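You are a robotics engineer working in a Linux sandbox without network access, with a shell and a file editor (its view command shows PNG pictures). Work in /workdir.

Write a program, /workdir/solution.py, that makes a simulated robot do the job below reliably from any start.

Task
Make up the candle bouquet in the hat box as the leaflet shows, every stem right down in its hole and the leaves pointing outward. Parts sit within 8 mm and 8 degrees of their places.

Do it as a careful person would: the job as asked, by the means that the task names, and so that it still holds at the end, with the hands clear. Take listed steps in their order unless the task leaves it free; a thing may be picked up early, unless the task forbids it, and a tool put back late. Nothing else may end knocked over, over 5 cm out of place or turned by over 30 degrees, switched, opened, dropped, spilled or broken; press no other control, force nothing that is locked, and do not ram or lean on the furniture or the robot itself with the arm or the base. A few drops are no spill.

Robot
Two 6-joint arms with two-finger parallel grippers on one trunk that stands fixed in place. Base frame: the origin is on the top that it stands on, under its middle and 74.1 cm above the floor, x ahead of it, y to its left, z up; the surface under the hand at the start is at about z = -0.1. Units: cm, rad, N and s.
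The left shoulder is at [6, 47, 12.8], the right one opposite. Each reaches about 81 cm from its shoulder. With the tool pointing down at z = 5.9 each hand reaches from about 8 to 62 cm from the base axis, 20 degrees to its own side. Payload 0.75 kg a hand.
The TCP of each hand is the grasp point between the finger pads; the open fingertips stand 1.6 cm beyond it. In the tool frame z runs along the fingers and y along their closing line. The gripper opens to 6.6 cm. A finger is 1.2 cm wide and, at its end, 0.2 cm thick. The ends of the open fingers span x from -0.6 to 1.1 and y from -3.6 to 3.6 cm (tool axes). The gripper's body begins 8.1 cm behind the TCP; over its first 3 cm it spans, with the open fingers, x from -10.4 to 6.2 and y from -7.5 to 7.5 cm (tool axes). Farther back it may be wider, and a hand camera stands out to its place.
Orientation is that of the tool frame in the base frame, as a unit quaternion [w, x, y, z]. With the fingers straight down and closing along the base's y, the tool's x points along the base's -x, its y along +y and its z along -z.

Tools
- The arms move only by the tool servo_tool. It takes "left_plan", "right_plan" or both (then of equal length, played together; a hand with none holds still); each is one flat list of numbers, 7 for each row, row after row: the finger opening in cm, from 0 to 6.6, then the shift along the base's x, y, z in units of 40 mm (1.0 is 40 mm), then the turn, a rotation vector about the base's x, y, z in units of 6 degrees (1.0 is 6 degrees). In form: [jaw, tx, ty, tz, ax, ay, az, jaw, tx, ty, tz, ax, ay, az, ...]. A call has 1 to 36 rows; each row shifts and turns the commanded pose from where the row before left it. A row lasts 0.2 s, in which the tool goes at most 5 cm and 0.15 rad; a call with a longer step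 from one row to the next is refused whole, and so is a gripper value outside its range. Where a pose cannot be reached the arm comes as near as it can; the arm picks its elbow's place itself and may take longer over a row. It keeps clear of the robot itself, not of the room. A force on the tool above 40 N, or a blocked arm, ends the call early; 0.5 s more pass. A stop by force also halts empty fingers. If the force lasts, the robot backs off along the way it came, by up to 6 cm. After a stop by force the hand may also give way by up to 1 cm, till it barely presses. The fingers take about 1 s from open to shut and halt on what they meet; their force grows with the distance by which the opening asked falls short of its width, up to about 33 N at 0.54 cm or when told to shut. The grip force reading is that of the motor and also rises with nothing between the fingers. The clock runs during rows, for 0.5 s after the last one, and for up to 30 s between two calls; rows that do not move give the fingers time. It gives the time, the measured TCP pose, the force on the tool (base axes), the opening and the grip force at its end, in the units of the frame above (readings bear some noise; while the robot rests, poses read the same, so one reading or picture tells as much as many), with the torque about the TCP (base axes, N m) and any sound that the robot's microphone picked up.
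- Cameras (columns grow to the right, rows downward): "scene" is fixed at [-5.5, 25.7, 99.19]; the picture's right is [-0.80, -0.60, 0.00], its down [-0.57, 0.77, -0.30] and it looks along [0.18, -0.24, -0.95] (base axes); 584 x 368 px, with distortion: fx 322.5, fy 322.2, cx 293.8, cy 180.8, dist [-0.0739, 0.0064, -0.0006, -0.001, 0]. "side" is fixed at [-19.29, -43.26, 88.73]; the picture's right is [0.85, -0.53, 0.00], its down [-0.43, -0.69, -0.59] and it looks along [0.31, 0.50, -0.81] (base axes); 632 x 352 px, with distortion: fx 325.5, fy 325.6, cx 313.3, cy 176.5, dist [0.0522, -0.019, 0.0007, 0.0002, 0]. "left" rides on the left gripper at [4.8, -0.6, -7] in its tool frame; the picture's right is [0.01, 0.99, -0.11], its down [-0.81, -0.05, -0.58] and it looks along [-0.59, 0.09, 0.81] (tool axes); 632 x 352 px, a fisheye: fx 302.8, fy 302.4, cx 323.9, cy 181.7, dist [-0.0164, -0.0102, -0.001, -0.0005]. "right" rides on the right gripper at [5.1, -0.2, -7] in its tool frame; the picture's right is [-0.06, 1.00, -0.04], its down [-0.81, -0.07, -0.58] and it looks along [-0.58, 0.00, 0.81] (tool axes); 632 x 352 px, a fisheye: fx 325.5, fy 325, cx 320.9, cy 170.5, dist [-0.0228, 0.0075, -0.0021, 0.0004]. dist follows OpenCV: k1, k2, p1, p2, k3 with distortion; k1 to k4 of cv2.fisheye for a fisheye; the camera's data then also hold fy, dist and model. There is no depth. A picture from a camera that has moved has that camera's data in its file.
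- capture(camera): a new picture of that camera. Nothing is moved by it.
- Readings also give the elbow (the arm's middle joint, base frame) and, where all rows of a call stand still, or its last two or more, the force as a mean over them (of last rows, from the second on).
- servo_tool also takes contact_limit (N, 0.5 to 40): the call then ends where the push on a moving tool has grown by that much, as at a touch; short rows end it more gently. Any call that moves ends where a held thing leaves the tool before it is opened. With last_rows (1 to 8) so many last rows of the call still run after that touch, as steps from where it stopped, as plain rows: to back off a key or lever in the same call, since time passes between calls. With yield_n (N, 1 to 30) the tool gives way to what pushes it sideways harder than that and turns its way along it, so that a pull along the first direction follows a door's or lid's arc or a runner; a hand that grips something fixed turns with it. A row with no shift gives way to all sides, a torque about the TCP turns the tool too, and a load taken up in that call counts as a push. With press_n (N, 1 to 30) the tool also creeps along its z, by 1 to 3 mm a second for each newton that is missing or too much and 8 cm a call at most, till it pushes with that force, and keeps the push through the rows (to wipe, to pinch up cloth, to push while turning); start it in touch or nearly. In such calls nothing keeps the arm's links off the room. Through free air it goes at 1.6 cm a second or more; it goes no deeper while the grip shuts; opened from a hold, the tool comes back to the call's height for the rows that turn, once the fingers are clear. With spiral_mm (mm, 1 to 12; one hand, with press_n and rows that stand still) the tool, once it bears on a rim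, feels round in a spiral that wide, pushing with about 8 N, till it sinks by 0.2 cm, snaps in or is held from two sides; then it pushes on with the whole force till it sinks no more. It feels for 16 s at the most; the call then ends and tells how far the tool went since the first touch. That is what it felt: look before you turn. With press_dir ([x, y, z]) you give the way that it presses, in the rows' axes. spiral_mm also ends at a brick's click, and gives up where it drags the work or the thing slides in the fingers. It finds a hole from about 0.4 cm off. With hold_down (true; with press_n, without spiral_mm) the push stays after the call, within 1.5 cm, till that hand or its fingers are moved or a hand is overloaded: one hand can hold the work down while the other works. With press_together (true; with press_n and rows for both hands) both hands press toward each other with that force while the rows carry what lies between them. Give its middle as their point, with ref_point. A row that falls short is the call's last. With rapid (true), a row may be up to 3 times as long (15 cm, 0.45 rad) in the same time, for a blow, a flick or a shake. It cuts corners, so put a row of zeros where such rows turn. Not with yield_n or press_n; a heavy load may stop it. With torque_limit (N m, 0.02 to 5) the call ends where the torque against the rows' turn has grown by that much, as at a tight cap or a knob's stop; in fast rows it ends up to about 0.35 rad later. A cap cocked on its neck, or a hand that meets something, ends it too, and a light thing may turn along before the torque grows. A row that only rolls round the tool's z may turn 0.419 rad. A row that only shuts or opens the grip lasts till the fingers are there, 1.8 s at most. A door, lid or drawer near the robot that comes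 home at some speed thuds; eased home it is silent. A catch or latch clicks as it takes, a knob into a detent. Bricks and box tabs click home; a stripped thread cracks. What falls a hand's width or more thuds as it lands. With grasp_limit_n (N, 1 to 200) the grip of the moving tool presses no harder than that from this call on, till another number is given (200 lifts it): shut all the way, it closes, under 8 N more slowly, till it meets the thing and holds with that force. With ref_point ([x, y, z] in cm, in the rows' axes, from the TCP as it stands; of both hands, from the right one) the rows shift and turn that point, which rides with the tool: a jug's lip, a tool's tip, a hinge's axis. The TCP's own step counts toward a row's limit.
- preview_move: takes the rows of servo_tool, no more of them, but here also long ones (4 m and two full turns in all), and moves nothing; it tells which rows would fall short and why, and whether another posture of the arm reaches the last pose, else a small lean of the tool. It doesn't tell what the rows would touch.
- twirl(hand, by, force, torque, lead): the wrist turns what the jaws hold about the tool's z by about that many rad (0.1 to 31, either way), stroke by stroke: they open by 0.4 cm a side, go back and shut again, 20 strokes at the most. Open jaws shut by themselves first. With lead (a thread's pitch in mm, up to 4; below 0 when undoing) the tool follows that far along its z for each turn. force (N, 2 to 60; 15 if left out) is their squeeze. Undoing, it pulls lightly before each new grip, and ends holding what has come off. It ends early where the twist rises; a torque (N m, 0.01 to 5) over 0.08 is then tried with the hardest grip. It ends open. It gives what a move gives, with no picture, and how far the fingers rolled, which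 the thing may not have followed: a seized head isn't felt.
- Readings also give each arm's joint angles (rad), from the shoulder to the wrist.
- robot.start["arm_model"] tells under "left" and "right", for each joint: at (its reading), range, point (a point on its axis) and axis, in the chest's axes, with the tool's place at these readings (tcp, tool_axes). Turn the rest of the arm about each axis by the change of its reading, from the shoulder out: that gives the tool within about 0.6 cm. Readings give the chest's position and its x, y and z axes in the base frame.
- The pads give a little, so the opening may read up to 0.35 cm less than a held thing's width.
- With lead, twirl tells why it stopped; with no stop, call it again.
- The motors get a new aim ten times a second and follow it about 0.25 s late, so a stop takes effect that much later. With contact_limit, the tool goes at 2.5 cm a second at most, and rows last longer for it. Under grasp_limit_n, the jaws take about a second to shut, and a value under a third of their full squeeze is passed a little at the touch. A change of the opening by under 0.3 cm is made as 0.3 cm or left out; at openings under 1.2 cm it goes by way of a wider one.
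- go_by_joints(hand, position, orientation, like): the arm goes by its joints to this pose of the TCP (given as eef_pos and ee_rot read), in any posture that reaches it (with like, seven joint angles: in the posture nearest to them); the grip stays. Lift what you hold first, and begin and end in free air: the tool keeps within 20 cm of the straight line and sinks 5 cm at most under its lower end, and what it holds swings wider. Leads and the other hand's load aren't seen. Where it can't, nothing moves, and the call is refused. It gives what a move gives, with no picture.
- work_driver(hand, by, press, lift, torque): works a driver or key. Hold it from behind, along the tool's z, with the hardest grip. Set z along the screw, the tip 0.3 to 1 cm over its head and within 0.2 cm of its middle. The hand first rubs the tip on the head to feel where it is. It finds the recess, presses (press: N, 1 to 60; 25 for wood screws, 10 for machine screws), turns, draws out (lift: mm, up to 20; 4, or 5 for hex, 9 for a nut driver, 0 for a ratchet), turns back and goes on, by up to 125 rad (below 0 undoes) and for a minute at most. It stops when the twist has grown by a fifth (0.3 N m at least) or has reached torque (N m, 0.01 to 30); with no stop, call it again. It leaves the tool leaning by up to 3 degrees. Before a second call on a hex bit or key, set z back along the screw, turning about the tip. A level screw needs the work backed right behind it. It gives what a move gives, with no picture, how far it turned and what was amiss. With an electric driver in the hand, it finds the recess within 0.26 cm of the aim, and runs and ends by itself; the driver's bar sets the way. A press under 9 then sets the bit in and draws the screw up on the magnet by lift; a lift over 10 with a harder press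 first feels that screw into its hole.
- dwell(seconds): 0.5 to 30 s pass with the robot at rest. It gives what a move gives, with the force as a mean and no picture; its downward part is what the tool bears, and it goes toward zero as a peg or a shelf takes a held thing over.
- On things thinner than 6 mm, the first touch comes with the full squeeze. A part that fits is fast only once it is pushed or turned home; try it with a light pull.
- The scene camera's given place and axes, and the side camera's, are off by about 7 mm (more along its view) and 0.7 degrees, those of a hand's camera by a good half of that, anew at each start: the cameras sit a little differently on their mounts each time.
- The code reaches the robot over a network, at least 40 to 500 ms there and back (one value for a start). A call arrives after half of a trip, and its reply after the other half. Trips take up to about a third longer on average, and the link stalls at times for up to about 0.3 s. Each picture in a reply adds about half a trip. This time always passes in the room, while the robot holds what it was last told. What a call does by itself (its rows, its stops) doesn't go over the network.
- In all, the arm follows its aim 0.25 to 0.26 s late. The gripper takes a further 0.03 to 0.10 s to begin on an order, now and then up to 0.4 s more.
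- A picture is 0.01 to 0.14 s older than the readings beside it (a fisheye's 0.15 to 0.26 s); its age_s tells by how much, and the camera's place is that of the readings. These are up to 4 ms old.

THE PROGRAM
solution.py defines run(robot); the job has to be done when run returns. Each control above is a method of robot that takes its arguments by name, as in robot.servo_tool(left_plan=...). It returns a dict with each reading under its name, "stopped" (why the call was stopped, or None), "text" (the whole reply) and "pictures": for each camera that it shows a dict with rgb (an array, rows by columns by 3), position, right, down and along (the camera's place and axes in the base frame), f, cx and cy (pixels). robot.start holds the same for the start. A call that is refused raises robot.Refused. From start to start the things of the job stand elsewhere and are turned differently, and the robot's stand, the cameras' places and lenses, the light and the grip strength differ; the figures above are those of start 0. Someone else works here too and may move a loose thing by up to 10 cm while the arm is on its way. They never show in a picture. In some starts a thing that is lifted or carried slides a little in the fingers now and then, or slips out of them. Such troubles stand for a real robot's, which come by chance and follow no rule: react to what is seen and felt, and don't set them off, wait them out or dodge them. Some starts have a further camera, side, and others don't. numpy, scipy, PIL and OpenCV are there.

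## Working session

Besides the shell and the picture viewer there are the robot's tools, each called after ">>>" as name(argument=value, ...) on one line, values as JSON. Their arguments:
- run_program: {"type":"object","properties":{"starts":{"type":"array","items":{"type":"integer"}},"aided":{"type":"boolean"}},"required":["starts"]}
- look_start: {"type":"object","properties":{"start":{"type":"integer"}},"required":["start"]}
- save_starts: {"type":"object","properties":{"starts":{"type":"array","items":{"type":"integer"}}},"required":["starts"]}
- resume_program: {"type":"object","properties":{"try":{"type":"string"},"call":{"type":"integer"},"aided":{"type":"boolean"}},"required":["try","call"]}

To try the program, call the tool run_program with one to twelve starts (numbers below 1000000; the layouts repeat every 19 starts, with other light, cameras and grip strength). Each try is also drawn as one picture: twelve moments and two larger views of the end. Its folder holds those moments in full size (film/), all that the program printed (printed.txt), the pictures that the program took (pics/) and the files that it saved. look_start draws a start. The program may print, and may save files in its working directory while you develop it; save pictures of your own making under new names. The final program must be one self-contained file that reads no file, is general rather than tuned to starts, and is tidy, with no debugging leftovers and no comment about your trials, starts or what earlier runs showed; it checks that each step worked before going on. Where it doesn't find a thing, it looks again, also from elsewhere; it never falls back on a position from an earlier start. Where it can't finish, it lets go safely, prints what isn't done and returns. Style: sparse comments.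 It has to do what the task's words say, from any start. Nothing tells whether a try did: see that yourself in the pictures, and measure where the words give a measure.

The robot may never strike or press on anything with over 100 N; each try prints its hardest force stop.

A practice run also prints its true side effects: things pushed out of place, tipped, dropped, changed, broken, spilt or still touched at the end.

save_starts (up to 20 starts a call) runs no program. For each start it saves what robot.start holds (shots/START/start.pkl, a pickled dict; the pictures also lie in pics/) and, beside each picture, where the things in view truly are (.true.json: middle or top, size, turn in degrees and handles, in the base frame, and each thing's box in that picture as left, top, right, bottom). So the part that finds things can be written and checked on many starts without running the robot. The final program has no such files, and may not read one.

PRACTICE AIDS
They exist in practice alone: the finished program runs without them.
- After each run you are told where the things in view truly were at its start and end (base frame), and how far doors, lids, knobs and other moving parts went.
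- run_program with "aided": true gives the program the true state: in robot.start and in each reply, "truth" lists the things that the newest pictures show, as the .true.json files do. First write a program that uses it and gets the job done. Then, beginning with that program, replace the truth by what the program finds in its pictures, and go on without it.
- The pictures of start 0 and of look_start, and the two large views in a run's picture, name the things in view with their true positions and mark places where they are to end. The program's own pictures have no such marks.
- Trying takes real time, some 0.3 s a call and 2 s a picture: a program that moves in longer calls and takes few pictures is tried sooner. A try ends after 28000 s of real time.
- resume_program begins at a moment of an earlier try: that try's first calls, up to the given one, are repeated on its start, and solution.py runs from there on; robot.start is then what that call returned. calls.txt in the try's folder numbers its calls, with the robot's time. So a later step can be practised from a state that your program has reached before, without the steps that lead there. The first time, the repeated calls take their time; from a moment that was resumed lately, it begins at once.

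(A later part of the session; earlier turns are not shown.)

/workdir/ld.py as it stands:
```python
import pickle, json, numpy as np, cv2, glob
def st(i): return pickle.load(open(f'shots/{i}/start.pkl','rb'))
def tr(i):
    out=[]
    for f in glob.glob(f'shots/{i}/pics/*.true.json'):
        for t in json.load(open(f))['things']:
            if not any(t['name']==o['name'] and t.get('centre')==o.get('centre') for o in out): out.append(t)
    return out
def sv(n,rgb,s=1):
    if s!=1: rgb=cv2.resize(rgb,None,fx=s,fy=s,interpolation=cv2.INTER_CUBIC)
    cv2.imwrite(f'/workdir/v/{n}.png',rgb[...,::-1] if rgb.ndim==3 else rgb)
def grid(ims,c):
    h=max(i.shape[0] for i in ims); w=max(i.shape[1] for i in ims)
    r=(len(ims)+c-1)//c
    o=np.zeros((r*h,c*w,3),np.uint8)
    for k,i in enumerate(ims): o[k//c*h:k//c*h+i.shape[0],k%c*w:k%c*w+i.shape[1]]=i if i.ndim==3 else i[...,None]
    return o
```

```bash
cd /workdir; df -h . | tail -1; mkdir -p src; cat > src/a_core.py <<'E'
"""Make up the candle bouquet: leaves, white rose, red roses, then buds.

Each hand camera is first calibrated on the holes of the hat box and on its own fingertips.
Lengths are in cm and angles in rad.
"""
import itertools
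from dataclasses import dataclass

import cv2
import numpy as np
from scipy import ndimage
from scipy.optimize import least_squares
from scipy.spatial.transform import Rotation

UP = np.array([0.0, 0.0, 1.0])
DEG = np.pi / 180

UPPER_ARM, FOREARM, HAND = np.array([5.955, 0.0, 30.0]), 30.0, 19.98
OPEN = 6.6
PAD_X, FINGERTIP_Z = 0.33, 1.6

# Holes of the box as (radius, angle): middle, inner ring, leaves, buds.
HOLES = np.array([(0.0, 0.0)] + [(radius, (first + 72 * k) * DEG)
                                 for radius, first in ((5.2, 0), (8.3, 0), (8.1, 36))
                                 for k in range(5)])
HOLE_KINDS = ["white rose"] + 5 * ["red rose"] + 5 * ["leaf"] + 5 * ["bud"]


class Trouble(Exception):
    """A step did not go as planned."""


# ---------------------------------------------------------------- geometry

def rot_y(a):
    c, s = np.cos(a), np.sin(a)
    return np.array([[c, 0, s], [0, 1, 0], [-s, 0, c]])


def rot_z(a):
    c, s = np.cos(a), np.sin(a)
    return np.array([[c, -s, 0], [s, c, 0], [0, 0, 1]])


def turn(vector):
    return cv2.Rodrigues(np.array(vector, float))[0]


def turn_vector(rotation):
    return Rotation.from_matrix(rotation).as_rotvec()


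def wrap(angle, period=2 * np.pi):
    return (angle + period / 2) % period - period / 2


def norm(v):
    return np.linalg.norm(v, axis=-1)


def unit(v):
    return v / norm(v)[..., None]


def bearing(v):
    return np.arctan2(v[..., 1], v[..., 0])


def level(angle):
    return np.stack([np.cos(angle), np.sin(angle), np.zeros_like(angle)], -1)


def hand_axes(side_angle, lean=0.0):
    """Fingers down, the camera toward side_angle, the wrist leaning that way by lean."""
    return rot_z(side_angle) @ rot_y(lean) @ np.diag([1.0, -1.0, -1.0])


# ---------------------------------------------------------------- pictures

class View:
    """A picture with its camera."""

    def __init__(self, picture):
        self.rgb = np.asarray(picture["rgb"], np.float32)
        self.place = np.array(picture["position"], float)
        axes = np.array([picture["right"], picture["down"], picture["along"]], float).T
        self.axes = Rotation.from_matrix(axes).as_matrix()
        self.focal = np.array([picture["f"], picture.get("fy", picture["f"])])
        self.middle = np.array([picture["cx"], picture["cy"]])
        self.dist = np.array(picture.get("dist", np.zeros(5)), float)
        self.fisheye = picture.get("model") == "fisheye"
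        self.clear = np.ones(self.rgb.shape[:2], np.float32)
        self.reading = self.tool = None

    def pixels(self, local):
        d = self.dist
        if self.fisheye:
            r = np.hypot(local[..., 0], local[..., 1]) + 1e-12
            t = np.arctan2(r, local[..., 2])
            t2 = np.minimum(t * t, 1.7)
            bent = t * (1 + t2 * (d[0] + t2 * (d[1] + t2 * (d[2] + t2 * d[3]))))
            flat = local[..., :2] * (bent / r)[..., None]
        else:
            x, y = local[..., 0] / local[..., 2], local[..., 1] / local[..., 2]
            r2 = x * x + y * y
            k = 1 + r2 * (d[0] + r2 * (d[1] + r2 * d[4]))
            flat = np.stack([x * k + 2 * d[2] * x * y + d[3] * (r2 + 2 * x * x),
                             y * k + d[2] * (r2 + 2 * y * y) + 2 * d[3] * x * y], -1)
        return flat * self.focal + self.middle

    def project(self, points):
        return self.pixels((points - self.place) @ self.axes)

    def rays(self, pixels):
        flat = (np.asarray(pixels, float) - self.middle) / self.focal
        for _ in range(8):
            r = norm(flat)[..., None] + 1e-12
            local = np.concatenate([flat, r / np.tan(r) if self.fisheye else np.ones_like(r)], -1)
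            flat = flat + (pixels - self.pixels(local)) / self.focal
        return unit(local) @ self.axes.T

    def at_height(self, pixels, z):
        rays = self.rays(pixels)
        return self.place + rays * ((z - self.place[2]) / rays[..., 2])[..., None]

    def shows(self, pixels):
        return sample(self.clear, pixels) > 0.99


def sample(image, pixels):
    """Bilinear values at pixels of any shape, zero outside the image."""
    flat = np.asarray(pixels, np.float32).reshape(-1, 2)
    count = len(flat)
    grid = np.zeros((count // 256 + 1, 256, 2), np.float32)
    grid.reshape(-1, 2)[:count] = flat
    values = cv2.remap(image, grid, None, cv2.INTER_LINEAR).reshape(-1, *image.shape[2:])
    return values[:count].reshape(np.shape(pixels)[:-1] + image.shape[2:])


def plane_grid(middle, half_x, half_y, step):
    x, y = np.meshgrid(np.arange(-half_x, half_x + 1e-6, step),
                       np.arange(-half_y, half_y + 1e-6, step), indexing="ij")
    return middle + np.stack([x, y, np.zeros_like(x)], -1)


def blur(image, sigma):
    return cv2.GaussianBlur(np.asarray(image, np.float32), (0, 0), sigma)


def ring_mean(image, inner, outer):
    n = int(np.ceil(outer))
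    r = np.hypot(*np.mgrid[-n:n + 1, -n:n + 1])
    kernel = ((r >= inner) & (r <= outer)).astype(np.float32)
    return cv2.filter2D(np.asarray(image, np.float32), -1, kernel / kernel.sum())


def peak(score):
    return np.unravel_index(np.argmax(score), score.shape)


def ramp(x, zero, one):
    return np.clip((x - zero) / (one - zero), 0, 1)


def tints(rgb):
    """Log ratios of red and of blue to green."""
    log = np.log(rgb + 6)
    return log[..., 0] - log[..., 1], log[..., 2] - log[..., 1]


def foam_likeness(rgb):
    red, blue = tints(rgb)
    return (ramp(red, -0.06, -0.14) * ramp(red, -0.62, -0.48) * ramp(blue, 0.02, -0.04)
            * ramp(blue, -0.6, -0.45) * ramp(rgb[..., 1], 60, 85))
E
cat > src/b_box.py <<'E'


# ---------------------------------------------------------------- the hat box

def hole_places(box):
    """The throats of the holes of a box given as (x, y, z, yaw)."""
    return box[:3] + HOLES[:, :1] * level(HOLES[:, 1] + box[3])


def spot_box(view, z):
    """The middle of the green disc in a picture of the whole table."""
    grid = plane_grid(np.array([18.0, 0.0, z]), 30, 36, 0.25)
    foam = foam_likeness(sample(blur(view.rgb, 0.8), view.project(grid)))
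    score = ring_mean(foam, 0, 38) - 0.5 * ring_mean(foam, 40, 48)
    best = peak(score)
    return grid[best] if score[best] > 0.2 else None


def free_holes(view, near):
    """Pixels of the dark round spots that have foam all round them."""
    step = 0.05
    grid = plane_grid(near[:3], 15, 15, step)
    pixels = view.project(grid)
    top = sample(view.rgb, pixels)
    light = blur(top[..., 1], 1.2)
    foam = (foam_likeness(blur(top, 2)) > 0.3) & view.shows(pixels)
    around = ring_mean(light, 12, 15) + 1
    spread = np.sqrt(np.maximum(ring_mean(light ** 2, 12, 15) - (around - 1) ** 2, 0)) / around
    dark = 1 - ring_mean(light, 0, 4) / around
    steep = unit(grid - view.place)[..., 2] < -0.62
    good = (dark > 0.3) & (ring_mean(foam, 12, 15) > 0.85) & (spread < 0.13) & steep
    found = []
    for i, j in np.argwhere(good & (dark == cv2.dilate(dark, np.ones((21, 21))))):
        if min(i, j) < 10 or max(i, j) >= len(grid) - 10:
            continue
        window = np.s_[i - 9:i + 10, j - 9:j + 10]
        depth = 1 - light[window] / around[i, j]
        weight = ramp(depth / depth.max(), 0.45, 0.7)
        found.append(view.project(np.tensordot(weight, grid[window], 2) / weight.sum()))
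    return np.array(found).reshape(-1, 2)


def match_holes(points, box, tolerance):
    """Lay the pattern of holes over points. Returns the box and each point's hole, or -1."""
    seen = points[:, 0] + 1j * points[:, 1]
    pattern = HOLES[:, 0] * np.exp(1j * HOLES[:, 1])
    i, j = np.triu_indices(len(seen), 1)
    a, b = np.nonzero(~np.eye(len(pattern), dtype=bool))
    alike = abs(abs(seen[i] - seen[j])[:, None] - abs(pattern[a] - pattern[b])) < tolerance
    pair, twin = np.nonzero(alike)
    if not len(pair):
        return box, np.full(len(seen), -1)
    i, j, a, b = i[pair], j[pair], a[twin], b[twin]
    yaw = np.angle((seen[i] - seen[j]) / (pattern[a] - pattern[b]))
    middle = (seen[i] + seen[j] - (pattern[a] + pattern[b]) * np.exp(1j * yaw)) / 2
    yaw = box[3] + wrap(yaw - box[3], 72 * DEG)
    laid = middle[:, None] + pattern * np.exp(1j * yaw)[:, None]
    gaps = abs(seen[None, :, None] - laid[:, None, :])
    moved = abs(middle - complex(*box[:2])) + 8 * abs(yaw - box[3])
    best = np.argmin(np.minimum(gaps.min(2) / tolerance, 1).sum(1) + 0.1 * moved)
    index = np.where(gaps[best].min(1) < tolerance, gaps[best].argmin(1), -1)
    return np.array([middle[best].real, middle[best].imag, box[2], yaw[best]]), index
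E
cat > src/c_arm.py <<'E'


# ---------------------------------------------------------------- the arms

def finger_edges(opening, sign):
    """Three edges that outline a fingertip for the hand camera, in the tool frame."""
    y = opening / 2
    return np.array([[(1.13, y + 0.83, 0.1), (0.83, y + 0.18, 1.6)],
                     [(0.83, y, 1.6), (-0.16, y, 1.6)],
                     [(-0.16, y, 1.6), (-1.23, y + 0.29, -1.4)]]) * (1, sign, 1)


def finger_hull(opening, sign):
    corners = [(x, opening / 2 + y, z)
               for z, xs, ys in ((1.6, (-0.2, 0.85), (0, 0.2)),
                                 (-3.0, (-1.8, 2.2), (0.3, 3.2)),
                                 (-6.5, (-2.4, 2.4), (0.1, 3.5)))
               for x in xs for y in ys]
    return np.array(corners) * (1, sign, 1)


class Arm:
    """One arm with its camera. Poses are true ones: readings plus the calibrated errors."""

    def __init__(self, robot, side):
        self.robot, self.side = robot, side
        self.sign = 1 if side == "left" else -1
        model = robot.start["arm_model"][side]
        chest = np.array(robot.start["chest position"])
        self.shoulder = chest + model["point"][1]
        self.error = np.zeros(12)  # joint offsets, then the camera's shift and turn on its mount
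        self.jaw = OPEN
        self.note(robot.start)
        view = View(robot.start["pictures"][side])
        axes = Rotation.from_matrix(np.array(model["tool_axes"]).T).as_matrix()
        self.mount = axes.T @ (view.place - chest - model["tcp"]), axes.T @ view.axes

    def forward(self, q):
        axes = rot_z(q[0]) @ rot_y(q[1])
        elbow = self.shoulder + axes @ UPPER_ARM
        axes = axes @ rot_y(q[2])
        wrist = elbow + FOREARM * axes[:, 2]
        axes = axes @ rot_z(q[3]) @ rot_y(q[4]) @ rot_z(q[5])
        return wrist + HAND * axes[:, 2], axes

    def inverse(self, place, axes):
        wrist = place - HAND * axes[:, 2] - self.shoulder
        d, upper = norm(wrist), norm(UPPER_ARM)
        crook = np.arctan2(UPPER_ARM[0], UPPER_ARM[2])
        at_shoulder = np.arccos(min((upper ** 2 + d * d - FOREARM ** 2) / (2 * upper * d), 1))
        at_elbow = np.arccos(min((d * d - upper ** 2 - FOREARM ** 2) / (2 * upper * FOREARM), 1))
        q = [bearing(wrist), np.arccos(wrist[2] / d) - at_shoulder - crook, at_elbow + crook]
        m = (rot_z(q[0]) @ rot_y(q[1] + q[2])).T @ axes
        return np.array(q + [np.arctan2(m[1, 2], m[0, 2]), np.arccos(np.clip(m[2, 2], -1, 1)),
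                             np.arctan2(m[2, 1], -m[2, 0])])

    def note(self, reply):
        q = np.delete(reply[self.side + "_joint angles"], 2)
        q[[0, 3, 5]] *= -self.sign
        # The place is read more finely than the joints are.
        place = self.forward(q)[0]
        slope = np.array([self.forward(q + 1e-5 * e)[0] - place for e in np.eye(6)]).T / 1e-5
        miss = reply[self.side + "_eef_pos"] - place
        self.reading = q + slope.T @ np.linalg.solve(slope @ slope.T + 60 * np.eye(3), miss)
        self.width = reply[self.side + "_grip_width"]
        self.force = np.array(reply[self.side + "_contact_force"])

    @property
    def joints(self):
        return self.reading + self.error[:6]

    @property
    def pose(self):
        return self.forward(self.joints)

    def camera_on_tool(self, error=None):
        error = self.error if error is None else error
        return self.mount[0] + error[6:9], turn(error[9:12]) @ self.mount[1]

    def aim(self, view, error=None):
        """Give a picture of this hand its true camera pose."""
        error = self.error if error is None else error
        place, axes = view.tool = self.forward(view.reading + error[:6])
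        offset, facing = self.camera_on_tool(error)
        view.place, view.axes = place + axes @ offset, axes @ facing
        return view

    def look(self):
        view = View(self.robot.capture(camera=self.side)["pictures"][self.side])
        axes = view.axes @ self.mount[1].T
        view.reading = (self.inverse(view.place - axes @ self.mount[0], axes) + self.reading) / 2
        place, axes = self.aim(view).tool
        for sign in (1, -1):
            hull = finger_hull(self.width, sign)
            hull = (hull[:, None] + hull[None]).reshape(-1, 3) / 2
            outline = cv2.convexHull(view.project(place + hull @ axes.T).round().astype(np.int32))
            cv2.fillConvexPoly(view.clear, outline, 0)
        view.clear = cv2.erode(view.clear, np.ones((5, 5)))
        return view

    def send(self, rows, **options):
        for first in range(0, len(rows), 36):
            plan = [float(value) for row in rows[first:first + 36] for value in row]
            reply = self.robot.servo_tool(**{self.side + "_plan": plan}, **options)
            self.note(reply)
            if reply["stopped"]:
                raise Trouble(reply["stopped"])

    def follow(self, path, step, rest=1):
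        """Run along path(0..1), which gives true joint angles, easing in and out."""
        count = 1
        while True:
            share = np.linspace(0, 1, count + 1)
            share -= 0.7 * np.sin(2 * np.pi * share) / (2 * np.pi)
            poses = [self.forward(path(s) - self.error[:6]) for s in share]
            shifts = np.diff([place for place, _ in poses], axis=0)
            turns = np.array([turn_vector(b[1] @ a[1].T) for a, b in zip(poses, poses[1:])])
            excess = max(norm(shifts).max() / step, norm(turns).max() / 0.145)
            if excess <= 1:
                break
            count = max(count + 1, int(count * excess))
        rows = [[self.jaw, *shift / 4, *swing / (6 * DEG)] for shift, swing in zip(shifts, turns)]
        self.send(rows + rest * [[self.jaw] + 6 * [0]])

    def swing(self, place, axes, step=4.0):
        start, end = self.joints, self.inverse(place, axes)
        self.follow(lambda s: start + s * (end - start), step)

    def slide(self, place, axes, step=1.5, rest=1):
        here, facing = self.pose
        swing = turn_vector(axes @ facing.T)
        self.follow(lambda s: self.inverse(here + s * (place - here), turn(s * swing) @ facing),
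                    step, rest)

    def settle(self, place, axes, point=np.zeros(3), across=0.1, height=0.25, tries=6):
        """Nudge the hand, against the joints' friction, until a point of it is where it belongs."""
        goal = place + axes @ point
        for _ in range(tries):
            here, facing = self.pose
            miss = goal - here - facing @ point
            swing = turn_vector(axes @ facing.T)
            askew = norm(swing) > 1.0 * DEG
            if norm(miss[:2]) < across and abs(miss[2]) < height and not askew:
                return True
            wanted = turn(0.8 * askew * swing) @ facing
            self.slide(here + (facing - wanted) @ point + 0.85 * miss, wanted, rest=0)
        return False

    def set_jaw(self, opening, **options):
        self.jaw = opening
        self.send(3 * [[opening] + 6 * [0]], **options)

    def find_fingertips(self, views, error):
        """Where the open fingertips show, as (point in the tool frame, pixel) pairs."""
        image = blur(np.mean([view.rgb[..., 1] for view in views], 0), 0.7)
        offset, facing = self.camera_on_tool(error)
        share = np.linspace(0.1, 0.9, 9)[:, None, None]
        found = []
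        for sign in (1, -1):
            edges = finger_edges(OPEN, sign)
            rim = views[0].pixels((edges[:, 0] * (1 - share) + edges[:, 1] * share - offset) @ facing)
            outward = unit(rim[-1] - rim[0])[:, ::-1] * (-sign, sign)
            shift = np.zeros(2)
            for reach, step, gap in ((45, 1.0, 2.0), (1.5, 0.1, 1.0)):
                shifts = shift + plane_grid(np.zeros(3), reach, reach, step)[..., :2]
                at = shifts[:, :, None, None] + rim
                contrast = sample(image, at + gap * outward) - sample(image, at - gap * outward)
                shift = shifts[peak(contrast.sum((2, 3)))]
            found.append((edges[1].mean(0), rim[4, 1] + shift))
        return found

    def calibrate(self, sightings, box, fingertips=()):
        """Fit the arm's errors and the box to sightings (view, pixels, holes)."""
        spread = np.array(6 * [0.035] + 3 * [0.4] + 3 * [0.008] + [5, 5, 1, 1])
        spread[1:3] = 0.012
        guess = np.r_[np.zeros(12), box]

        def misses(x):
            holes = hole_places(x[12:])
            offset, facing = self.camera_on_tool(x)
            return ([self.aim(view, x).project(holes[index]) - pixels
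                     for view, pixels, index in sightings]
                    + [2 * (sightings[0][0].pixels((point - offset) @ facing) - pixel)
                       for point, pixel in fingertips])

        fit = least_squares(lambda x: np.concatenate([0.5 * (x - guess) / spread]
                                                     + [m.ravel() for m in misses(x)]),
                            np.r_[self.error, box], loss="soft_l1", x_scale=spread, max_nfev=40)
        self.error = fit.x[:12]
        return fit.x[12:], max(np.median(norm(m)) for m in misses(fit.x))
E
cat > src/dev.py <<'E'


# ================================================================ development harness
import pickle as _pickle, traceback as _tb, time as _time
np.set_printoptions(suppress=True, precision=2, linewidth=200)
_LOG = {'calls': [], 'views': [], 'txt': [], 'obj': []}
def log(*a):
    _LOG['txt'].append('[%d p%d] ' % (len(_LOG['calls']), _LOG.get('np', 0) - 1) + ' '.join(str(round(float(x), 2)) if isinstance(x, (float, np.floating)) else str(x) for x in a))
def keep(tag, *a):
    import copy
    _LOG['obj'].append((tag, _LOG.get('np', 0) - 1, copy.deepcopy(a)))
class _Rec:
    def __init__(s, robot): s.r = robot; s.start = robot.start; s.Refused = robot.Refused; s.truth = robot.start.get('truth'); s.keys = set(robot.start)
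    def __getattr__(s, name):
        def f(**k):
            r = getattr(s.r, name)(**k)
            d = {a: b for a, b in r.items() if a not in ('pictures', 'text')}
            d['pictures'] = {c: {a: b for a, b in p.items() if a != 'rgb'} for c, p in r['pictures'].items()}
            _LOG['np'] = _LOG.get('np', 0) + len(r['pictures'])
            _LOG['calls'].append((name, k, d))
            if r.get('truth'): s.truth = r['truth']
            odd = {a: b for a, b in r.items() if a not in s.keys and 'allow a turn' not in a and a not in ('taken', 'stops so far') and 'so far' not in a}
            if (odd or r['stopped']) and name != 'preview_move': log('ODD', odd, r['stopped'])
            return r
        return f
_look = Arm.look
def _look2(self):
    v = _look(self)
    _LOG['views'].append((_LOG['np'] - 1, self.side, v.place, v.axes, v.tool, self.width, v.reading, self.error.copy()))
    return v
Arm.look = _look2
_run = run
def run(robot):
    t = _time.time(); c = _time.process_time()
    _LOG['start'] = {a: b for a, b in robot.start.items()}
    try:
        _run(_Rec(robot))
    except Exception:
        log(_tb.format_exc()); print(_tb.format_exc()[-600:])
    log('real', _time.time() - t, 'cpu', _time.process_time() - c)
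    if not getattr(robot, '__dict__', {}).get('offline'):
        _pickle.dump(_LOG, open('log.pkl', 'wb')); open('log.txt', 'w').write('\n'.join(_LOG['txt']) + '\n')
E
cat > src/x1.py <<'E'

def reachable(arm, place, axes):
    q = arm.inverse(place, axes)
    return q[2] > 0.65 and q[4] < 2.05 and abs(q[5]) < 2.9

def calibrate(arm, box):
    sightings = []
    toward = bearing(arm.shoulder - box[:3])
    for roll, height, lean in ((0, 15, 0), (1.2, 8, 0), (2.3, 11, -5), (0, 7, 12), (-1.2, 13, 5), (-2.3, 8, 0)):
        axes = hand_axes(toward + roll, lean * DEG)
        place = box[:3] + height * UP + ((height + 7) * np.tan((20 + lean) * DEG) - 5) * level(np.array(toward + roll))
        place[0] = max(place[0], 13)
        while not reachable(arm, place, axes):
            axes = turn(2 * DEG * level(np.array(toward + np.pi / 2))) @ axes
            place = place + 0.3 * level(np.array(toward))
        arm.swing(place, axes)
        view = arm.look()
        pixels = free_holes(view, box)
        box, index = match_holes(view.at_height(pixels, box[2]), box, 1.0)
        sightings.append((view, pixels[index >= 0], index[index >= 0]))
        box, worst = arm.calibrate(sightings, box)
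        log(len(pixels), (index >= 0).sum(), box, worst)
    for k in range(2):
        tips = arm.find_fingertips([s[0] for s in sightings], arm.error)
        box, worst = arm.calibrate(sightings, box, tips)
        log(tips, box, worst, arm.error[:6] / DEG, arm.error[6:9], arm.error[9:] / DEG)
    return box

def run(robot):
    L, R = arms = [Arm(robot, s) for s in ('left', 'right')]
    def park(a):
        a.swing(np.array([30, 33. * a.sign, 27]), hand_axes(np.pi - a.sign * .5))
    for a in arms:
        a.slide(np.r_[a.pose[0][:2], 27], a.pose[1]); park(a)
    scene = lambda: View(robot.capture(camera='scene')['pictures']['scene'])
    box = np.r_[spot_box(scene(), 5.7), 0]
    log(box)
    calibrate(R, box); R.swing(np.array([20, -10., 24]), hand_axes(-1.8)); park(R)
    box = calibrate(L, box); L.swing(np.array([20, 10., 24]), hand_axes(1.8))
    R.swing(np.array([19, -8., 20]), hand_axes(-np.pi / 2, 45 * DEG))
    R.slide(np.array([19, -8., 16]), hand_axes(-np.pi / 2, 55 * DEG))
    H = hole_places(box)
    def truth(near):
        scene()
        t = min(robot.truth, key=lambda t: norm(np.array(t['centre']) - near) + 100 * (t['name'] == 'hat box')); log('   truth', t, [t['centre'] for t in robot.truth if t['name'] == 'hat box'])
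    for name, xy, z, side, hole, side2, w, force in [('leaf', (4.55, 17.4), 6.6, 0., 7, box[3] + 72 * DEG - np.pi + .5, 2.5, 12), ('rose', (25.5, 17.6), 10.8, 2., 2, 1.2, 5.4, 12), ('bud', (11.6, 17.4), 8.8, 1.7, 12, 1.8, 3.6, 200), ('white', (18.55, 17.5), 12.8, 1.8, 0, 1.8, 5.4, 12)]:
        A = hand_axes(side); g = np.array([PAD_X, 0, .8]); P = np.array([*xy, z]) - A @ g
        L.jaw = OPEN if 'leaf' != name else 4
        L.swing(np.r_[P[:2], 24], A); L.slide(P + 6 * UP, A); L.settle(P + 6 * UP, A); L.look()
        L.slide(P + .5 * UP, A); log(name, 'settled', L.settle(P, A, height=.15), L.pose[0] - P); L.look()
        L.set_jaw(0, grasp_limit_n=force); log('width', L.width, L.pose[0] - P, L.force); L.look(); truth(P - 4 * UP)
        tip = L.pose[1].T @ (np.array([*xy, .5]) - L.pose[0])
        L.slide(P + 7 * UP, A); log('up', L.width, L.pose[0] - P, L.force); L.look(); truth(P + 3 * UP)
        L.slide(np.r_[P[:2], 16 + z], A)
        A = hand_axes(0.3)
        L.swing(np.array([19, 7, 16 + z]), A); L.slide(np.array([19, 7, 20 if name == 'leaf' else 25.]), A); L.look(); R.look(); keep('show', name, L.pose, tip); log('tip', tip, L.pose[0] + L.pose[1] @ tip); truth(L.pose[0] - 4 * UP)
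        L.swing(L.pose[0], hand_axes(np.pi / 2)); R.look(); keep('show', name, L.pose, tip)
        A = hand_axes(side2); P = H[hole] - A @ tip
        L.swing(P + 8 * UP, A); L.slide(P + 3 * UP, A); L.settle(P + 2.5 * UP, A, tip); L.look()
        L.slide(P + 1.0 * UP, A); log('settled', L.settle(P + .8 * UP, A, tip)); L.look(); R.look()
        for k in range(7):
            L.slide(L.pose[0] - .7 * UP, L.pose[1]); log('in', L.pose[0] + L.pose[1] @ tip - H[hole], L.force, L.width)
            if k == 2: L.look(); truth(H[hole])
            if L.force[2] > 9 or (name == 'rose' and k == 3): break
        truth(H[hole])
        L.set_jaw(w); L.look(); L.slide(np.r_[L.pose[0][:2], 22], A); truth(H[hole]); L.look(); R.look()
    park(L); R.look(); R.slide(np.array([19, -8., 22]), hand_axes(-np.pi / 2, 35 * DEG)); R.look(); park(R)
E
cat src/a_core.py src/b_box.py src/c_arm.py src/x1.py src/dev.py > solution.py; cat > t13.py <<'E'
from ld import *
from solution import *
import time
for i in range(39):
    t=[t for t in tr(i) if t['name']=='hat box'][0]
    print(i,(spot_box(View(st(i)['pictures']['scene']),5.7)-t['centre'])[:2],end='; ')
print()
for i in (0,1,9):
    L=pickle.load(open(f'runs/004_start{i}/log.pkl','rb'))
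    t=[t for t in tr(i) if t['name']=='hat box'][0]
    for h in('left','right'):
        class Rb: start=st(i); capture=lambda camera:r
        a=Arm(Rb,h); box=np.r_[t['centre'][:2],5.7,0]; S=[]; t0=time.time()
        for tag,c,C,r in L:
            if c!=h: continue
            if tag=='move': a.note(r)
            if tag=='cap' and C[h]==6.6:
                v=a.look(); px=free_holes(v,box); box,idx=match_holes(v.at_height(px,box[2]),box,1.); S.append((v,px[idx>=0],idx[idx>=0])); box,w=a.calibrate(S,box); print(len(px),(idx>=0).sum(),round(w,2),end='; ')
        for k in range(2): box,w=a.calibrate(S,box,a.find_fingertips([s[0] for s in S],a.error))
        print('\n',box-[*t['centre'][:2],t['foot_top_z'][1],(t['yaw']+90)*DEG],round(w,2),a.error[:6]/DEG,a.error[6:9],a.error[9:]/DEG,round(time.time()-t0))
E
python3 t13.py
```

```text
/dev/vda        252G  2.0G   80G   3% /
0 [ 0.7  -0.85]; 1 [0.6 0.2]; 2 [0.  0.8]; 3 [0.75 0.5 ]; 4 [-0.5 -0.5]; 5 [0.1 0.6]; 6 [-1.45 -1.5 ]; 7 [2.9 0.5]; 8 [1.   1.75]; 9 [-1.2   0.35]; 10 [ 0.75 -0.5 ]; 11 [ 0.65 -1.  ]; 12 [-0.35  0.  ]; 13 [ 0.5  -0.85]; 14 [ 1.2  -0.95]; 15 [ 0.1  -0.65]; 16 [-0.4   1.35]; 17 [-0.25  0.15]; 18 [ 0.1  -0.05]; 19 [0.7  0.65]; 20 [0.85 1.2 ]; 21 [ 0.5 -0.2]; 22 [ 1.25 -0.25]; 23 [0.  0.5]; 24 [1.6 0.1]; 25 [0.05 1.  ]; 26 [ 0.9  -0.75]; 27 [0.25 2.25]; 28 [ 0.55 -0.4 ]; 29 [ 0.75 -3.5 ]; 30 [0.4 0.5]; 31 [-0.1 -1. ]; 32 [0.5  0.15]; 33 [ 1.2  -0.95]; 34 [ 0.6 -1.4]; 35 [0.6 1. ]; 36 [-0.25 -0.35]; 37 [0.6 0.7]; 38 [ 0.2 -0.1]; Traceback (most recent call last):
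  File "/workdir/t13.py", line 18, in <module>
    v=a.look(); px=free_holes(v,box); box,idx=match_holes(v.at_height(px,box[2]),box,1.); S.append((v,px[idx>=0],idx[idx>=0])); box,w=a.calibrate(S,box); print(len(px),(idx>=0).sum(),round(w,2),end='; ')
  File "/workdir/solution.py", line 522, in _look2
    _LOG['views'].append((_LOG['np'] - 1, self.side, v.place, v.axes, v.tool, self.width, v.reading, self.error.copy()))
                          ~~~~^^^^^^
KeyError: 'np'
```

```bash
cd /workdir; sed -i "s/'obj': \[\]}/'obj': [], 'np': 0}/" src/dev.py; sed -i 's/\[19, -8., 20\]/[19, -13., 22]/; s/\[19, -8., 16\]/[19, -13., 17.5]/; s/\[19, -8., 22\]/[19, -13., 22]/; s/12.8, 1.8, 0, 1.8, 5.4/12.8, 1.8, 0, 0.3, 5.4/' src/x1.py; cat src/a_core.py src/b_box.py src/c_arm.py src/x1.py src/dev.py > solution.py; python3 t13.py | tail -n +2
```

```text
15 15 0.22; 14 14 0.24; 12 12 0.29; 14 14 0.32; 11 11 0.32; 15 15 0.34; 13 13 0.34; 14 14 0.35; 
 [ 0.05 -0.58 -0.54 -0.02] 0.35 [-0.   -0.26 -0.31 -3.13 -1.74  0.28] [ 0.05 -0.42  0.1 ] [-0.01 -0.47  0.14] 1
13 13 0.18; 11 11 0.25; 14 14 0.33; 12 12 0.51; 14 14 0.59; 9 9 0.61; 12 12 0.52; 12 12 0.47; 
 [-0.4   0.06 -0.92 -0.01] 0.91 [ 0.    0.48 -0.13  0.04  1.06  0.11] [ 0.09 -0.03 -0.81] [-0.05 -0.26 -0.07] 1
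11 11 0.19; 11 11 0.24; 15 15 0.22; 10 10 0.21; 13 13 0.22; 15 15 0.22; 14 14 0.23; 10 10 0.33; 
 [-0.82 -0.38 -0.6  -0.01] 0.37 [ 0.   -0.15 -0.04 -2.6   0.8   0.36] [ 0.2  -0.21 -0.15] [-0.3  -0.24 -0.21] 1
8 8 0.19; 9 9 0.37; 10 10 0.44; 13 13 0.48; 9 9 0.58; 9 9 0.65; 11 11 0.69; 11 11 0.75; 
 [ 0.68  0.1  -0.81  0.01] 0.79 [-0.    0.02  0.07  0.37 -2.43  3.55] [-0.54  0.09  0.46] [ 0.35 -0.22 -0.49] 1
11 11 0.26; 12 12 0.34; 13 13 0.37; 13 13 0.36; 14 14 0.37; 14 14 0.34; 12 12 0.4; 8 8 0.44; 
 [-1.24 -0.73 -1.13 -0.02] 0.45 [ 0.   -0.01  0.18 -4.18 -0.46 -0.62] [-0.37  0.01  0.15] [-0.19 -0.09 -0.07] 1
12 12 0.26; 11 11 0.24; 14 14 0.24; 12 12 0.3; 12 12 0.44; 11 11 0.48; 12 12 0.5; 11 11 0.53; 
 [ 0.56 -0.02 -0.73 -0.01] 0.93 [ 0.   -0.09 -0.59 -0.21 -1.15  1.21] [-0.09 -0.1  -0.18] [-0.17 -0.48 -0.15] 1
```

```bash
cd /workdir; python3 - <<'E'
s=open('src/x1.py').read()
s=s.replace("    return box\n","""    t = np.array([t for t in arm.robot.start['truth'] if t['name'] == 'hat box'][0]['centre'])
    d = bearing(t - arm.shoulder) - bearing(box[:3] - arm.shoulder)
    arm.error[0] += d
    box = np.r_[arm.shoulder + rot_z(d) @ (box[:3] - arm.shoulder), box[3] + d]
    log('box', box, t)
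    return box
""")
s=s.replace("((0, 15, 0), (1.2","((0, 15, 0), (0, 17, 20), (1.2")
open('src/x1.py','w').write(s)
E
cat src/a_core.py src/b_box.py src/c_arm.py src/x1.py src/dev.py > solution.py
```

```text
(no output)
```

>>> run_program(starts=[0], aided=true)

```text
start 0: the program ran to its end; ended at 135 s after 77 calls; force stops 0; side effects: posy leaf broken; picture: runs/007_start0/film.png
truly, at the start (base frame, cm): hat box middle [19.3, 0.1, 3.3], turned -95.0 degrees; wax leaf middle [2.5, 25.4, 5.0], turned -180.0 degrees; wax leaf middle [2.5, 17.4, 5.0], turned -180.0 degrees; wax leaf middle [9.5, 25.5, 5.0], turned -180.0 degrees; wax leaf middle [0.7, -21.7, 5.0], turned 175.0 degrees; wax leaf middle [0.0, -29.7, 5.0], turned 175.0 degrees; stem rosebud middle [11.6, 17.4, 5.9], turned 60.0 degrees; stem rosebud middle [18.6, 25.4, 6.0], turned 101.0 degrees; stem rosebud middle [9.7, -22.4, 6.0], turned -169.0 degrees; stem rosebud middle [8.9, -30.4, 5.9], turned -143.0 degrees; stem rosebud middle [16.7, -23.2, 6.0], turned -63.0 degrees; stem rose middle [23.9, -23.7, 7.0], turned 86.0 degrees; stem rose middle [25.6, 25.7, 7.1], turned 143.0 degrees; stem rose middle [25.5, 17.6, 7.1], turned -164.0 degrees; stem rose middle [15.9, -31.1, 7.0], turned -111.0 degrees; stem rose middle [22.9, -31.9, 7.0], turned -58.0 degrees
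truly, at the end (base frame, cm): hat box middle [19.3, 0.1, 3.3], turned -95.0 degrees; wax leaf middle [2.5, 25.6, 5.0], turned 180.0 degrees; wax leaf middle [24.2, 12.9, 5.8], turned 108.0 degrees; wax leaf middle [9.5, 25.6, 5.0], turned 180.0 degrees; wax leaf middle [0.7, -21.7, 5.0], turned 175.0 degrees; wax leaf middle [0.0, -29.7, 5.0], turned 175.0 degrees; stem rosebud middle [11.5, 17.6, 5.9], turned 60.0 degrees; stem rosebud middle [18.5, 25.6, 6.0], turned 101.0 degrees; stem rosebud middle [9.7, -22.4, 6.0], turned -169.0 degrees; stem rosebud middle [8.9, -30.4, 5.9], turned -143.0 degrees; stem rosebud middle [16.7, -23.2, 6.0], turned -63.0 degrees; stem rose middle [23.9, -23.7, 7.0], turned 86.0 degrees; stem rose middle [25.6, 25.7, 7.0], turned 143.0 degrees; stem rose middle [25.5, 17.7, 7.0], turned -164.0 degrees; stem rose middle [15.9, -31.1, 7.0], turned -111.0 degrees; stem rose middle [22.9, -31.9, 7.0], turned -58.0 degrees
68, in slide
    self.follow(lambda s: self.inverse(here + s * (place - here), turn(s * swing) @ facing),
    ~~~~~~~~~~~^^^^^^^^^^^^^^^^^^^^^^^^^^^^^^^^^^^^^^^^^^^^^^^^^^^^^^^^^^^^^^^^^^^^^^^^^^^^^
                step, rest)
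                ^^^^^^^^^^^
  File "solution.py", line 359, in follow
    self.send(rows + rest * [[self.jaw] + 6 * [0]])
    ~~~~~~~~~^^^^^^^^^^^^^^^^^^^^^^^^^^^^^^^^^^^^^^
  File "solution.py", line 343, in send
    raise Trouble(reply["stopped"])
<run_path>.Trouble: stopped in row 1 (left hand): the held thing left the tool; the commanded pose is now the measured one
```

```bash
cd /workdir; cut -c1-260 runs/007_start0/log.txt | grep -v '^  '; cat >> ld.py <<'E'
import os
def pics(run):
    d=glob.glob(f'/workdir/runs/{run}*')[0] if not os.path.isdir(f'/workdir/runs/{run}') else f'/workdir/runs/{run}'
    return sorted([f for f in glob.glob(d+'/pics/*.png') if int(os.path.basename(f).split('_')[0])>0],key=lambda f:int(os.path.basename(f).split('_')[0]))
def pic(run,k):
    f=pics(run)[k]; p=json.load(open(f[:-3]+'json')); p['rgb']=cv2.imread(f)[...,::-1].copy(); return p
def show(run,ks,c=3,s=1,crop=None):
    o=[]
    for k in ks:
        im=pic(run,k)['rgb']
        if crop: im=im[crop[1]:crop[3],crop[0]:crop[2]].copy()
        cv2.putText(im,str(k),(2,14),0,.5,(255,255,0),1); o.append(im)
    sv('a',grid(o,c),s)
E
python3 -c "
from ld import *
show('007',range(15,len(pics('007'))),4,1.1,(160,0,500,260))"
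```

```text
[5 p0] [20.   -0.75  5.7   0.  ]
[7 p1] 13 13 [18.87  0.06  5.3  -0.1 ] 0.17
[9 p2] 13 13 [19.13 -0.28  5.73 -0.12] 0.34
[11 p3] 7 7 [19.02 -0.3   5.71 -0.12] 0.36
[13 p4] 10 10 [18.87  0.    5.78 -0.11] 0.42
[15 p5] 10 10 [18.79  0.03  5.78 -0.11] 0.43
[17 p6] 12 12 [18.83 -0.01  5.63 -0.11] 0.46
[19 p7] 9 9 [18.84  0.01  5.64 -0.11] 0.52
[19 p7] [(array([0.33, 3.3 , 1.6 ]), array([426.01, 117.25])), (array([ 0.33, -3.3 ,  1.6 ]), array([230.58, 131.45]))] [18.87  0.02  5.78 -0.11] 0.65 [0.   0.1  0.43 0.04 0.8  0.71] [ 0.06 -0.04 -0.8 ] [-0.11 -0.08 -0.05]
[19 p7] [(array([0.33, 3.3 , 1.6 ]), array([425.96, 117.18])), (array([ 0.33, -3.3 ,  1.6 ]), array([230.65, 131.22]))] [18.87  0.02  5.8  -0.11] 0.66 [0.   0.11 0.41 0.04 0.81 0.76] [ 0.05 -0.04 -0.81] [-0.12 -0.08 -0.09]
[19 p7] box [19.25 -0.08  5.8  -0.12] [19.3  0.1  3.3]
[23 p8] 12 12 [20.14 -0.49  6.01 -0.1 ] 0.16
[25 p9] 12 12 [19.93 -0.33  6.   -0.11] 0.25
[27 p10] 7 7 [19.49 -0.55  5.89 -0.11] 0.26
[29 p11] 10 10 [19.42 -0.58  6.11 -0.11] 0.26
[31 p12] 10 10 [19.37 -0.56  6.05 -0.11] 0.35
[33 p13] 14 14 [19.35 -0.53  6.03 -0.11] 0.3
[35 p14] 10 10 [19.35 -0.54  6.05 -0.11] 0.34
[35 p14] [(array([0.33, 3.3 , 1.6 ]), array([421.62, 133.35])), (array([ 0.33, -3.3 ,  1.6 ]), array([224.38, 141.93]))] [19.34 -0.53  6.02 -0.11] 0.33 [ 0.   -0.03 -0.4  -3.19 -1.76  0.48] [ 0.04 -0.44  0.09] [-0.1  -0.42  0.13]
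[35 p14] [(array([0.33, 3.3 , 1.6 ]), array([421.57, 133.45])), (array([ 0.33, -3.3 ,  1.6 ]), array([224.23, 141.92]))] [19.34 -0.53  6.01 -0.11] 0.32 [-0.   -0.04 -0.39 -3.18 -1.77  0.5 ] [ 0.04 -0.44  0.09] [-0.08 -0.42  0.1 ]
[35 p14] box [19.47 -0.5   6.01 -0.11] [19.3  0.1  3.3]
[48 p15] leaf settled True [ 0.03 -0.04  0.09]
[50 p16] ODD {'left_mean force': [-0.27, -0.13, 2.83], 'right_mean force': [0.45, 0.28, 2.61]} None
[50 p16] width 2.14 [-0.07 -0.   -0.05] [-1.4  1.   4.3]
[52 p18]    truth {'name': 'wax leaf', 'centre': [2.6, 17.8, 5.0], 'size': [5.1, 2.9, 9.1], 'yaw': 171.0, 'tilt': 2, 'foot_top_z': [0.4, 9.6]} [[19.3, 0.1, 3.3]]
[53 p18] up 1.97 [0.03 0.34 5.81] [-0.8  0.9 -3. ]
[55 p20]    truth {'name': 'wax leaf', 'centre': [2.6, 18.0, 11.0], 'size': [5.1, 2.9, 9.1], 'yaw': 167.0, 'tilt': 3, 'foot_top_z': [6.3, 15.6]} [[19.3, 0.1, 3.3]]
[60 p22] tip [ 0.39 -0.06  6.85] [19.46  6.95 13.65]
[61 p23]    truth {'name': 'wax leaf', 'centre': [17.6, 6.8, 18.3], 'size': [5.1, 2.9, 9.1], 'yaw': -175.0, 'tilt': 5, 'foot_top_z': [13.6, 23.0]} [[19.3, 0.1, 3.3]]
[69 p25] settled True
[72 p27] in [-0.04  0.06  0.38] [ 1.4 -5.   1.1] 1.94
[73 p27] in [ 0.    0.03 -0.04] [ 1.  -3.9  7. ] 1.9
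[74 p27] in [ 0.18  0.03 -0.55] [ 2.3 -4.7  2.5] 1.7
[76 p29]    truth {'name': 'wax leaf', 'centre': [20.8, 13.0, 6.1], 'size': [5.1, 2.9, 9.1], 'yaw': 157.0, 'tilt': 116, 'foot_top_z': [2.7, 9.5]} [[19.3, 0.1, 3.3]]
[77 p29] ODD {'stopped in row 1 (left hand)': 'the held thing left the tool; the commanded pose is now the measured one'} stopped in row 1 (left hand): the held thing left the tool; the commanded pose is now the measured one
[77 p29] Traceback (most recent call last):
<run_path>.Trouble: stopped in row 1 (left hand): the held thing left the tool; the commanded pose is now the measured one

[77 p29] real 117.06 cpu 2.7
```

View /workdir/v/a.png

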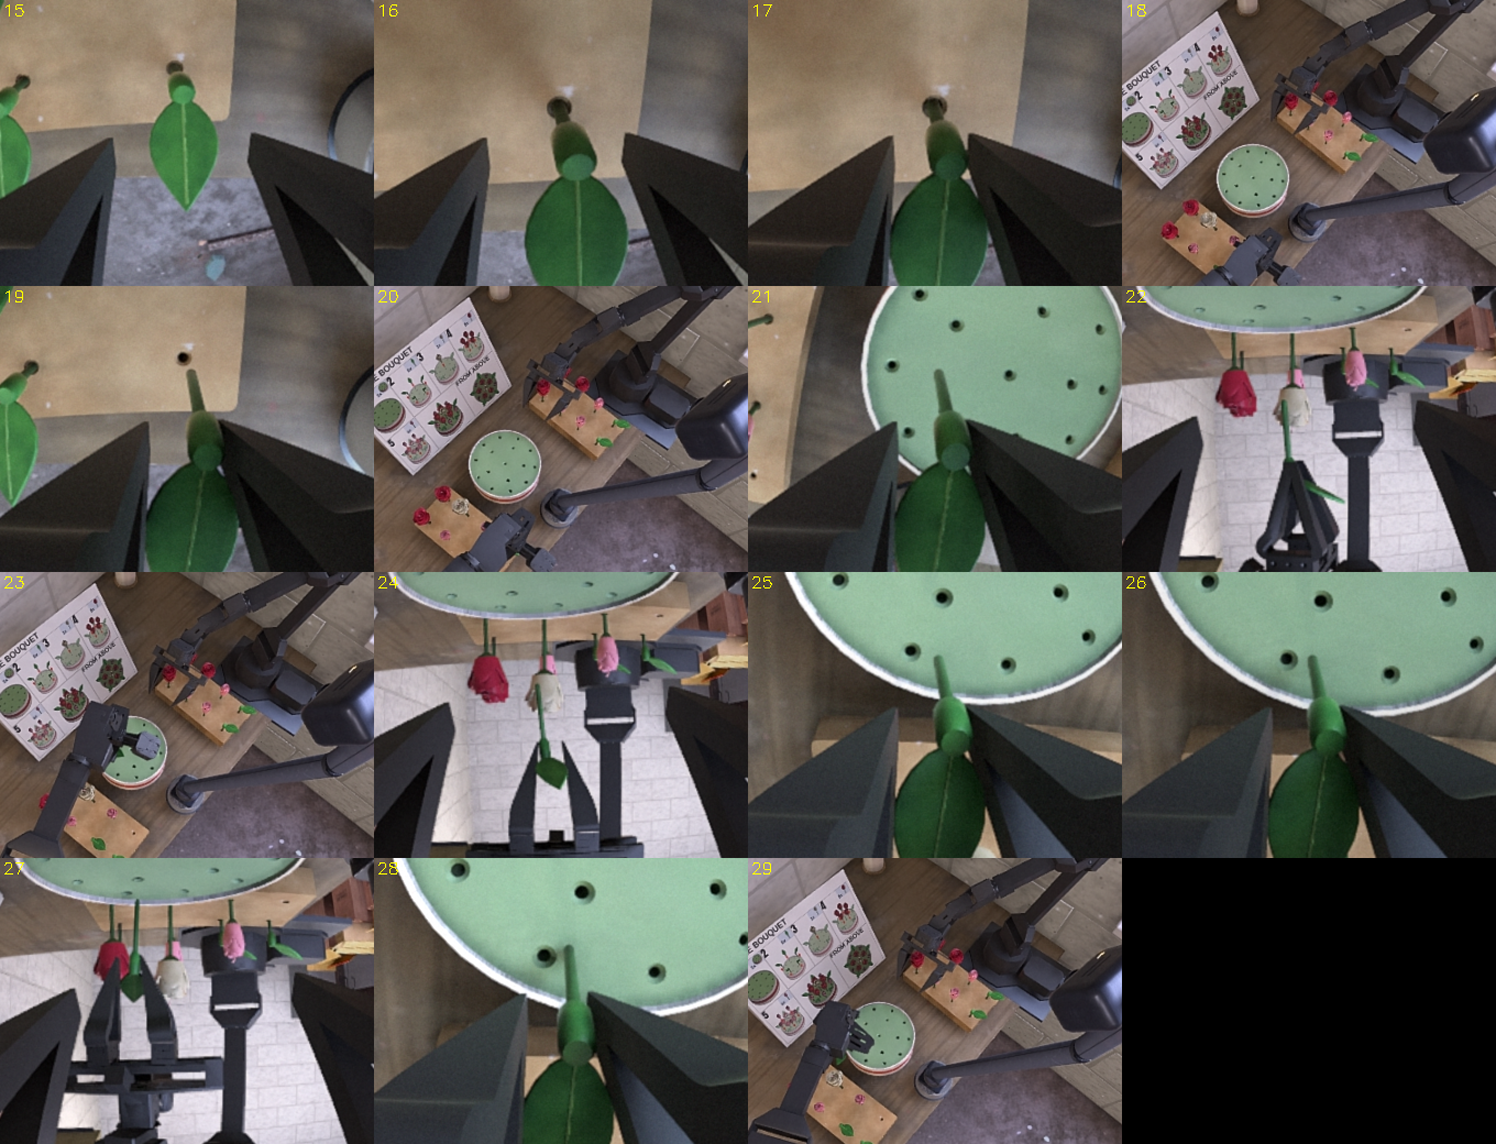

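```bash
cd /workdir; cat >> ld.py <<'E'
def rlog(run):
    d=glob.glob(f'/workdir/runs/{run}*')[0] if not os.path.isdir(f'/workdir/runs/{run}') else f'/workdir/runs/{run}'
    return pickle.load(open(d+'/log.pkl','rb'))
def rview(S,run,k,L=None):
    L=L or rlog(run); v=S.View(pic(run,k))
    for r in L['views']:
        if r[0]==k: v.side,v.place,v.axes,v.tool,v.width,v.reading,v.error=r[1:]
    return v
E
cat > t14.py <<'E'
from ld import *
import solution as S
def rect(v,y,x0,x1,z0,z1,s=45):
    X,Z=np.meshgrid(np.arange(x0,x1,1/s),np.arange(z1,z0,-1/s))
    uv=v.project(np.stack([X,0*X+y,Z],-1)).astype(np.float32)
    im=cv2.remap(v.rgb,uv,None,cv2.INTER_CUBIC).clip(0,255); im=(255*(im/255)**.7).astype(np.uint8)
    for x in range(int(np.ceil(x0)),int(x1)+1):
        for z in range(int(z0),int(z1)+1):
            cv2.circle(im,(int((x-x0)*s),int((z1-z)*s)),1,(0,0,255),-1)
        cv2.putText(im,str(x),(int((x-x0)*s)-6,12),0,.4,(255,0,0))
    for z in range(int(z0),int(z1)+1): cv2.putText(im,str(z),(2,int((z1-z)*s)+4),0,.4,(255,0,0))
    return im
v=rview(S,'007',22); w=rview(S,'007',24); print(v.place,[o for o in rlog('007')['obj']])
a=np.hstack([rect(v,7.3,13,23,12,29),rect(w,7.3,14,24,12,29)]); b=rect(w,17.5,2,29,2,19)
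sv('a',grid([a,b],1))
E
python3 t14.py
```

```text
[ 19.1  -22.56  18.38] [('show', 22, ('leaf', (array([19.09,  6.84, 20.5 ]), array([[ 0.96,  0.29,  0.  ],
       [ 0.29, -0.96, -0.01],
       [-0.  ,  0.01, -1.  ]])), array([ 0.39, -0.06,  6.85]))), ('show', 24, ('leaf', (array([19.06,  7.06, 20.03]), array([[ 0.  ,  1.  , -0.  ],
       [ 1.  , -0.  ,  0.02],
       [ 0.02, -0.  , -1.  ]])), array([ 0.39, -0.06,  6.85])))]
```

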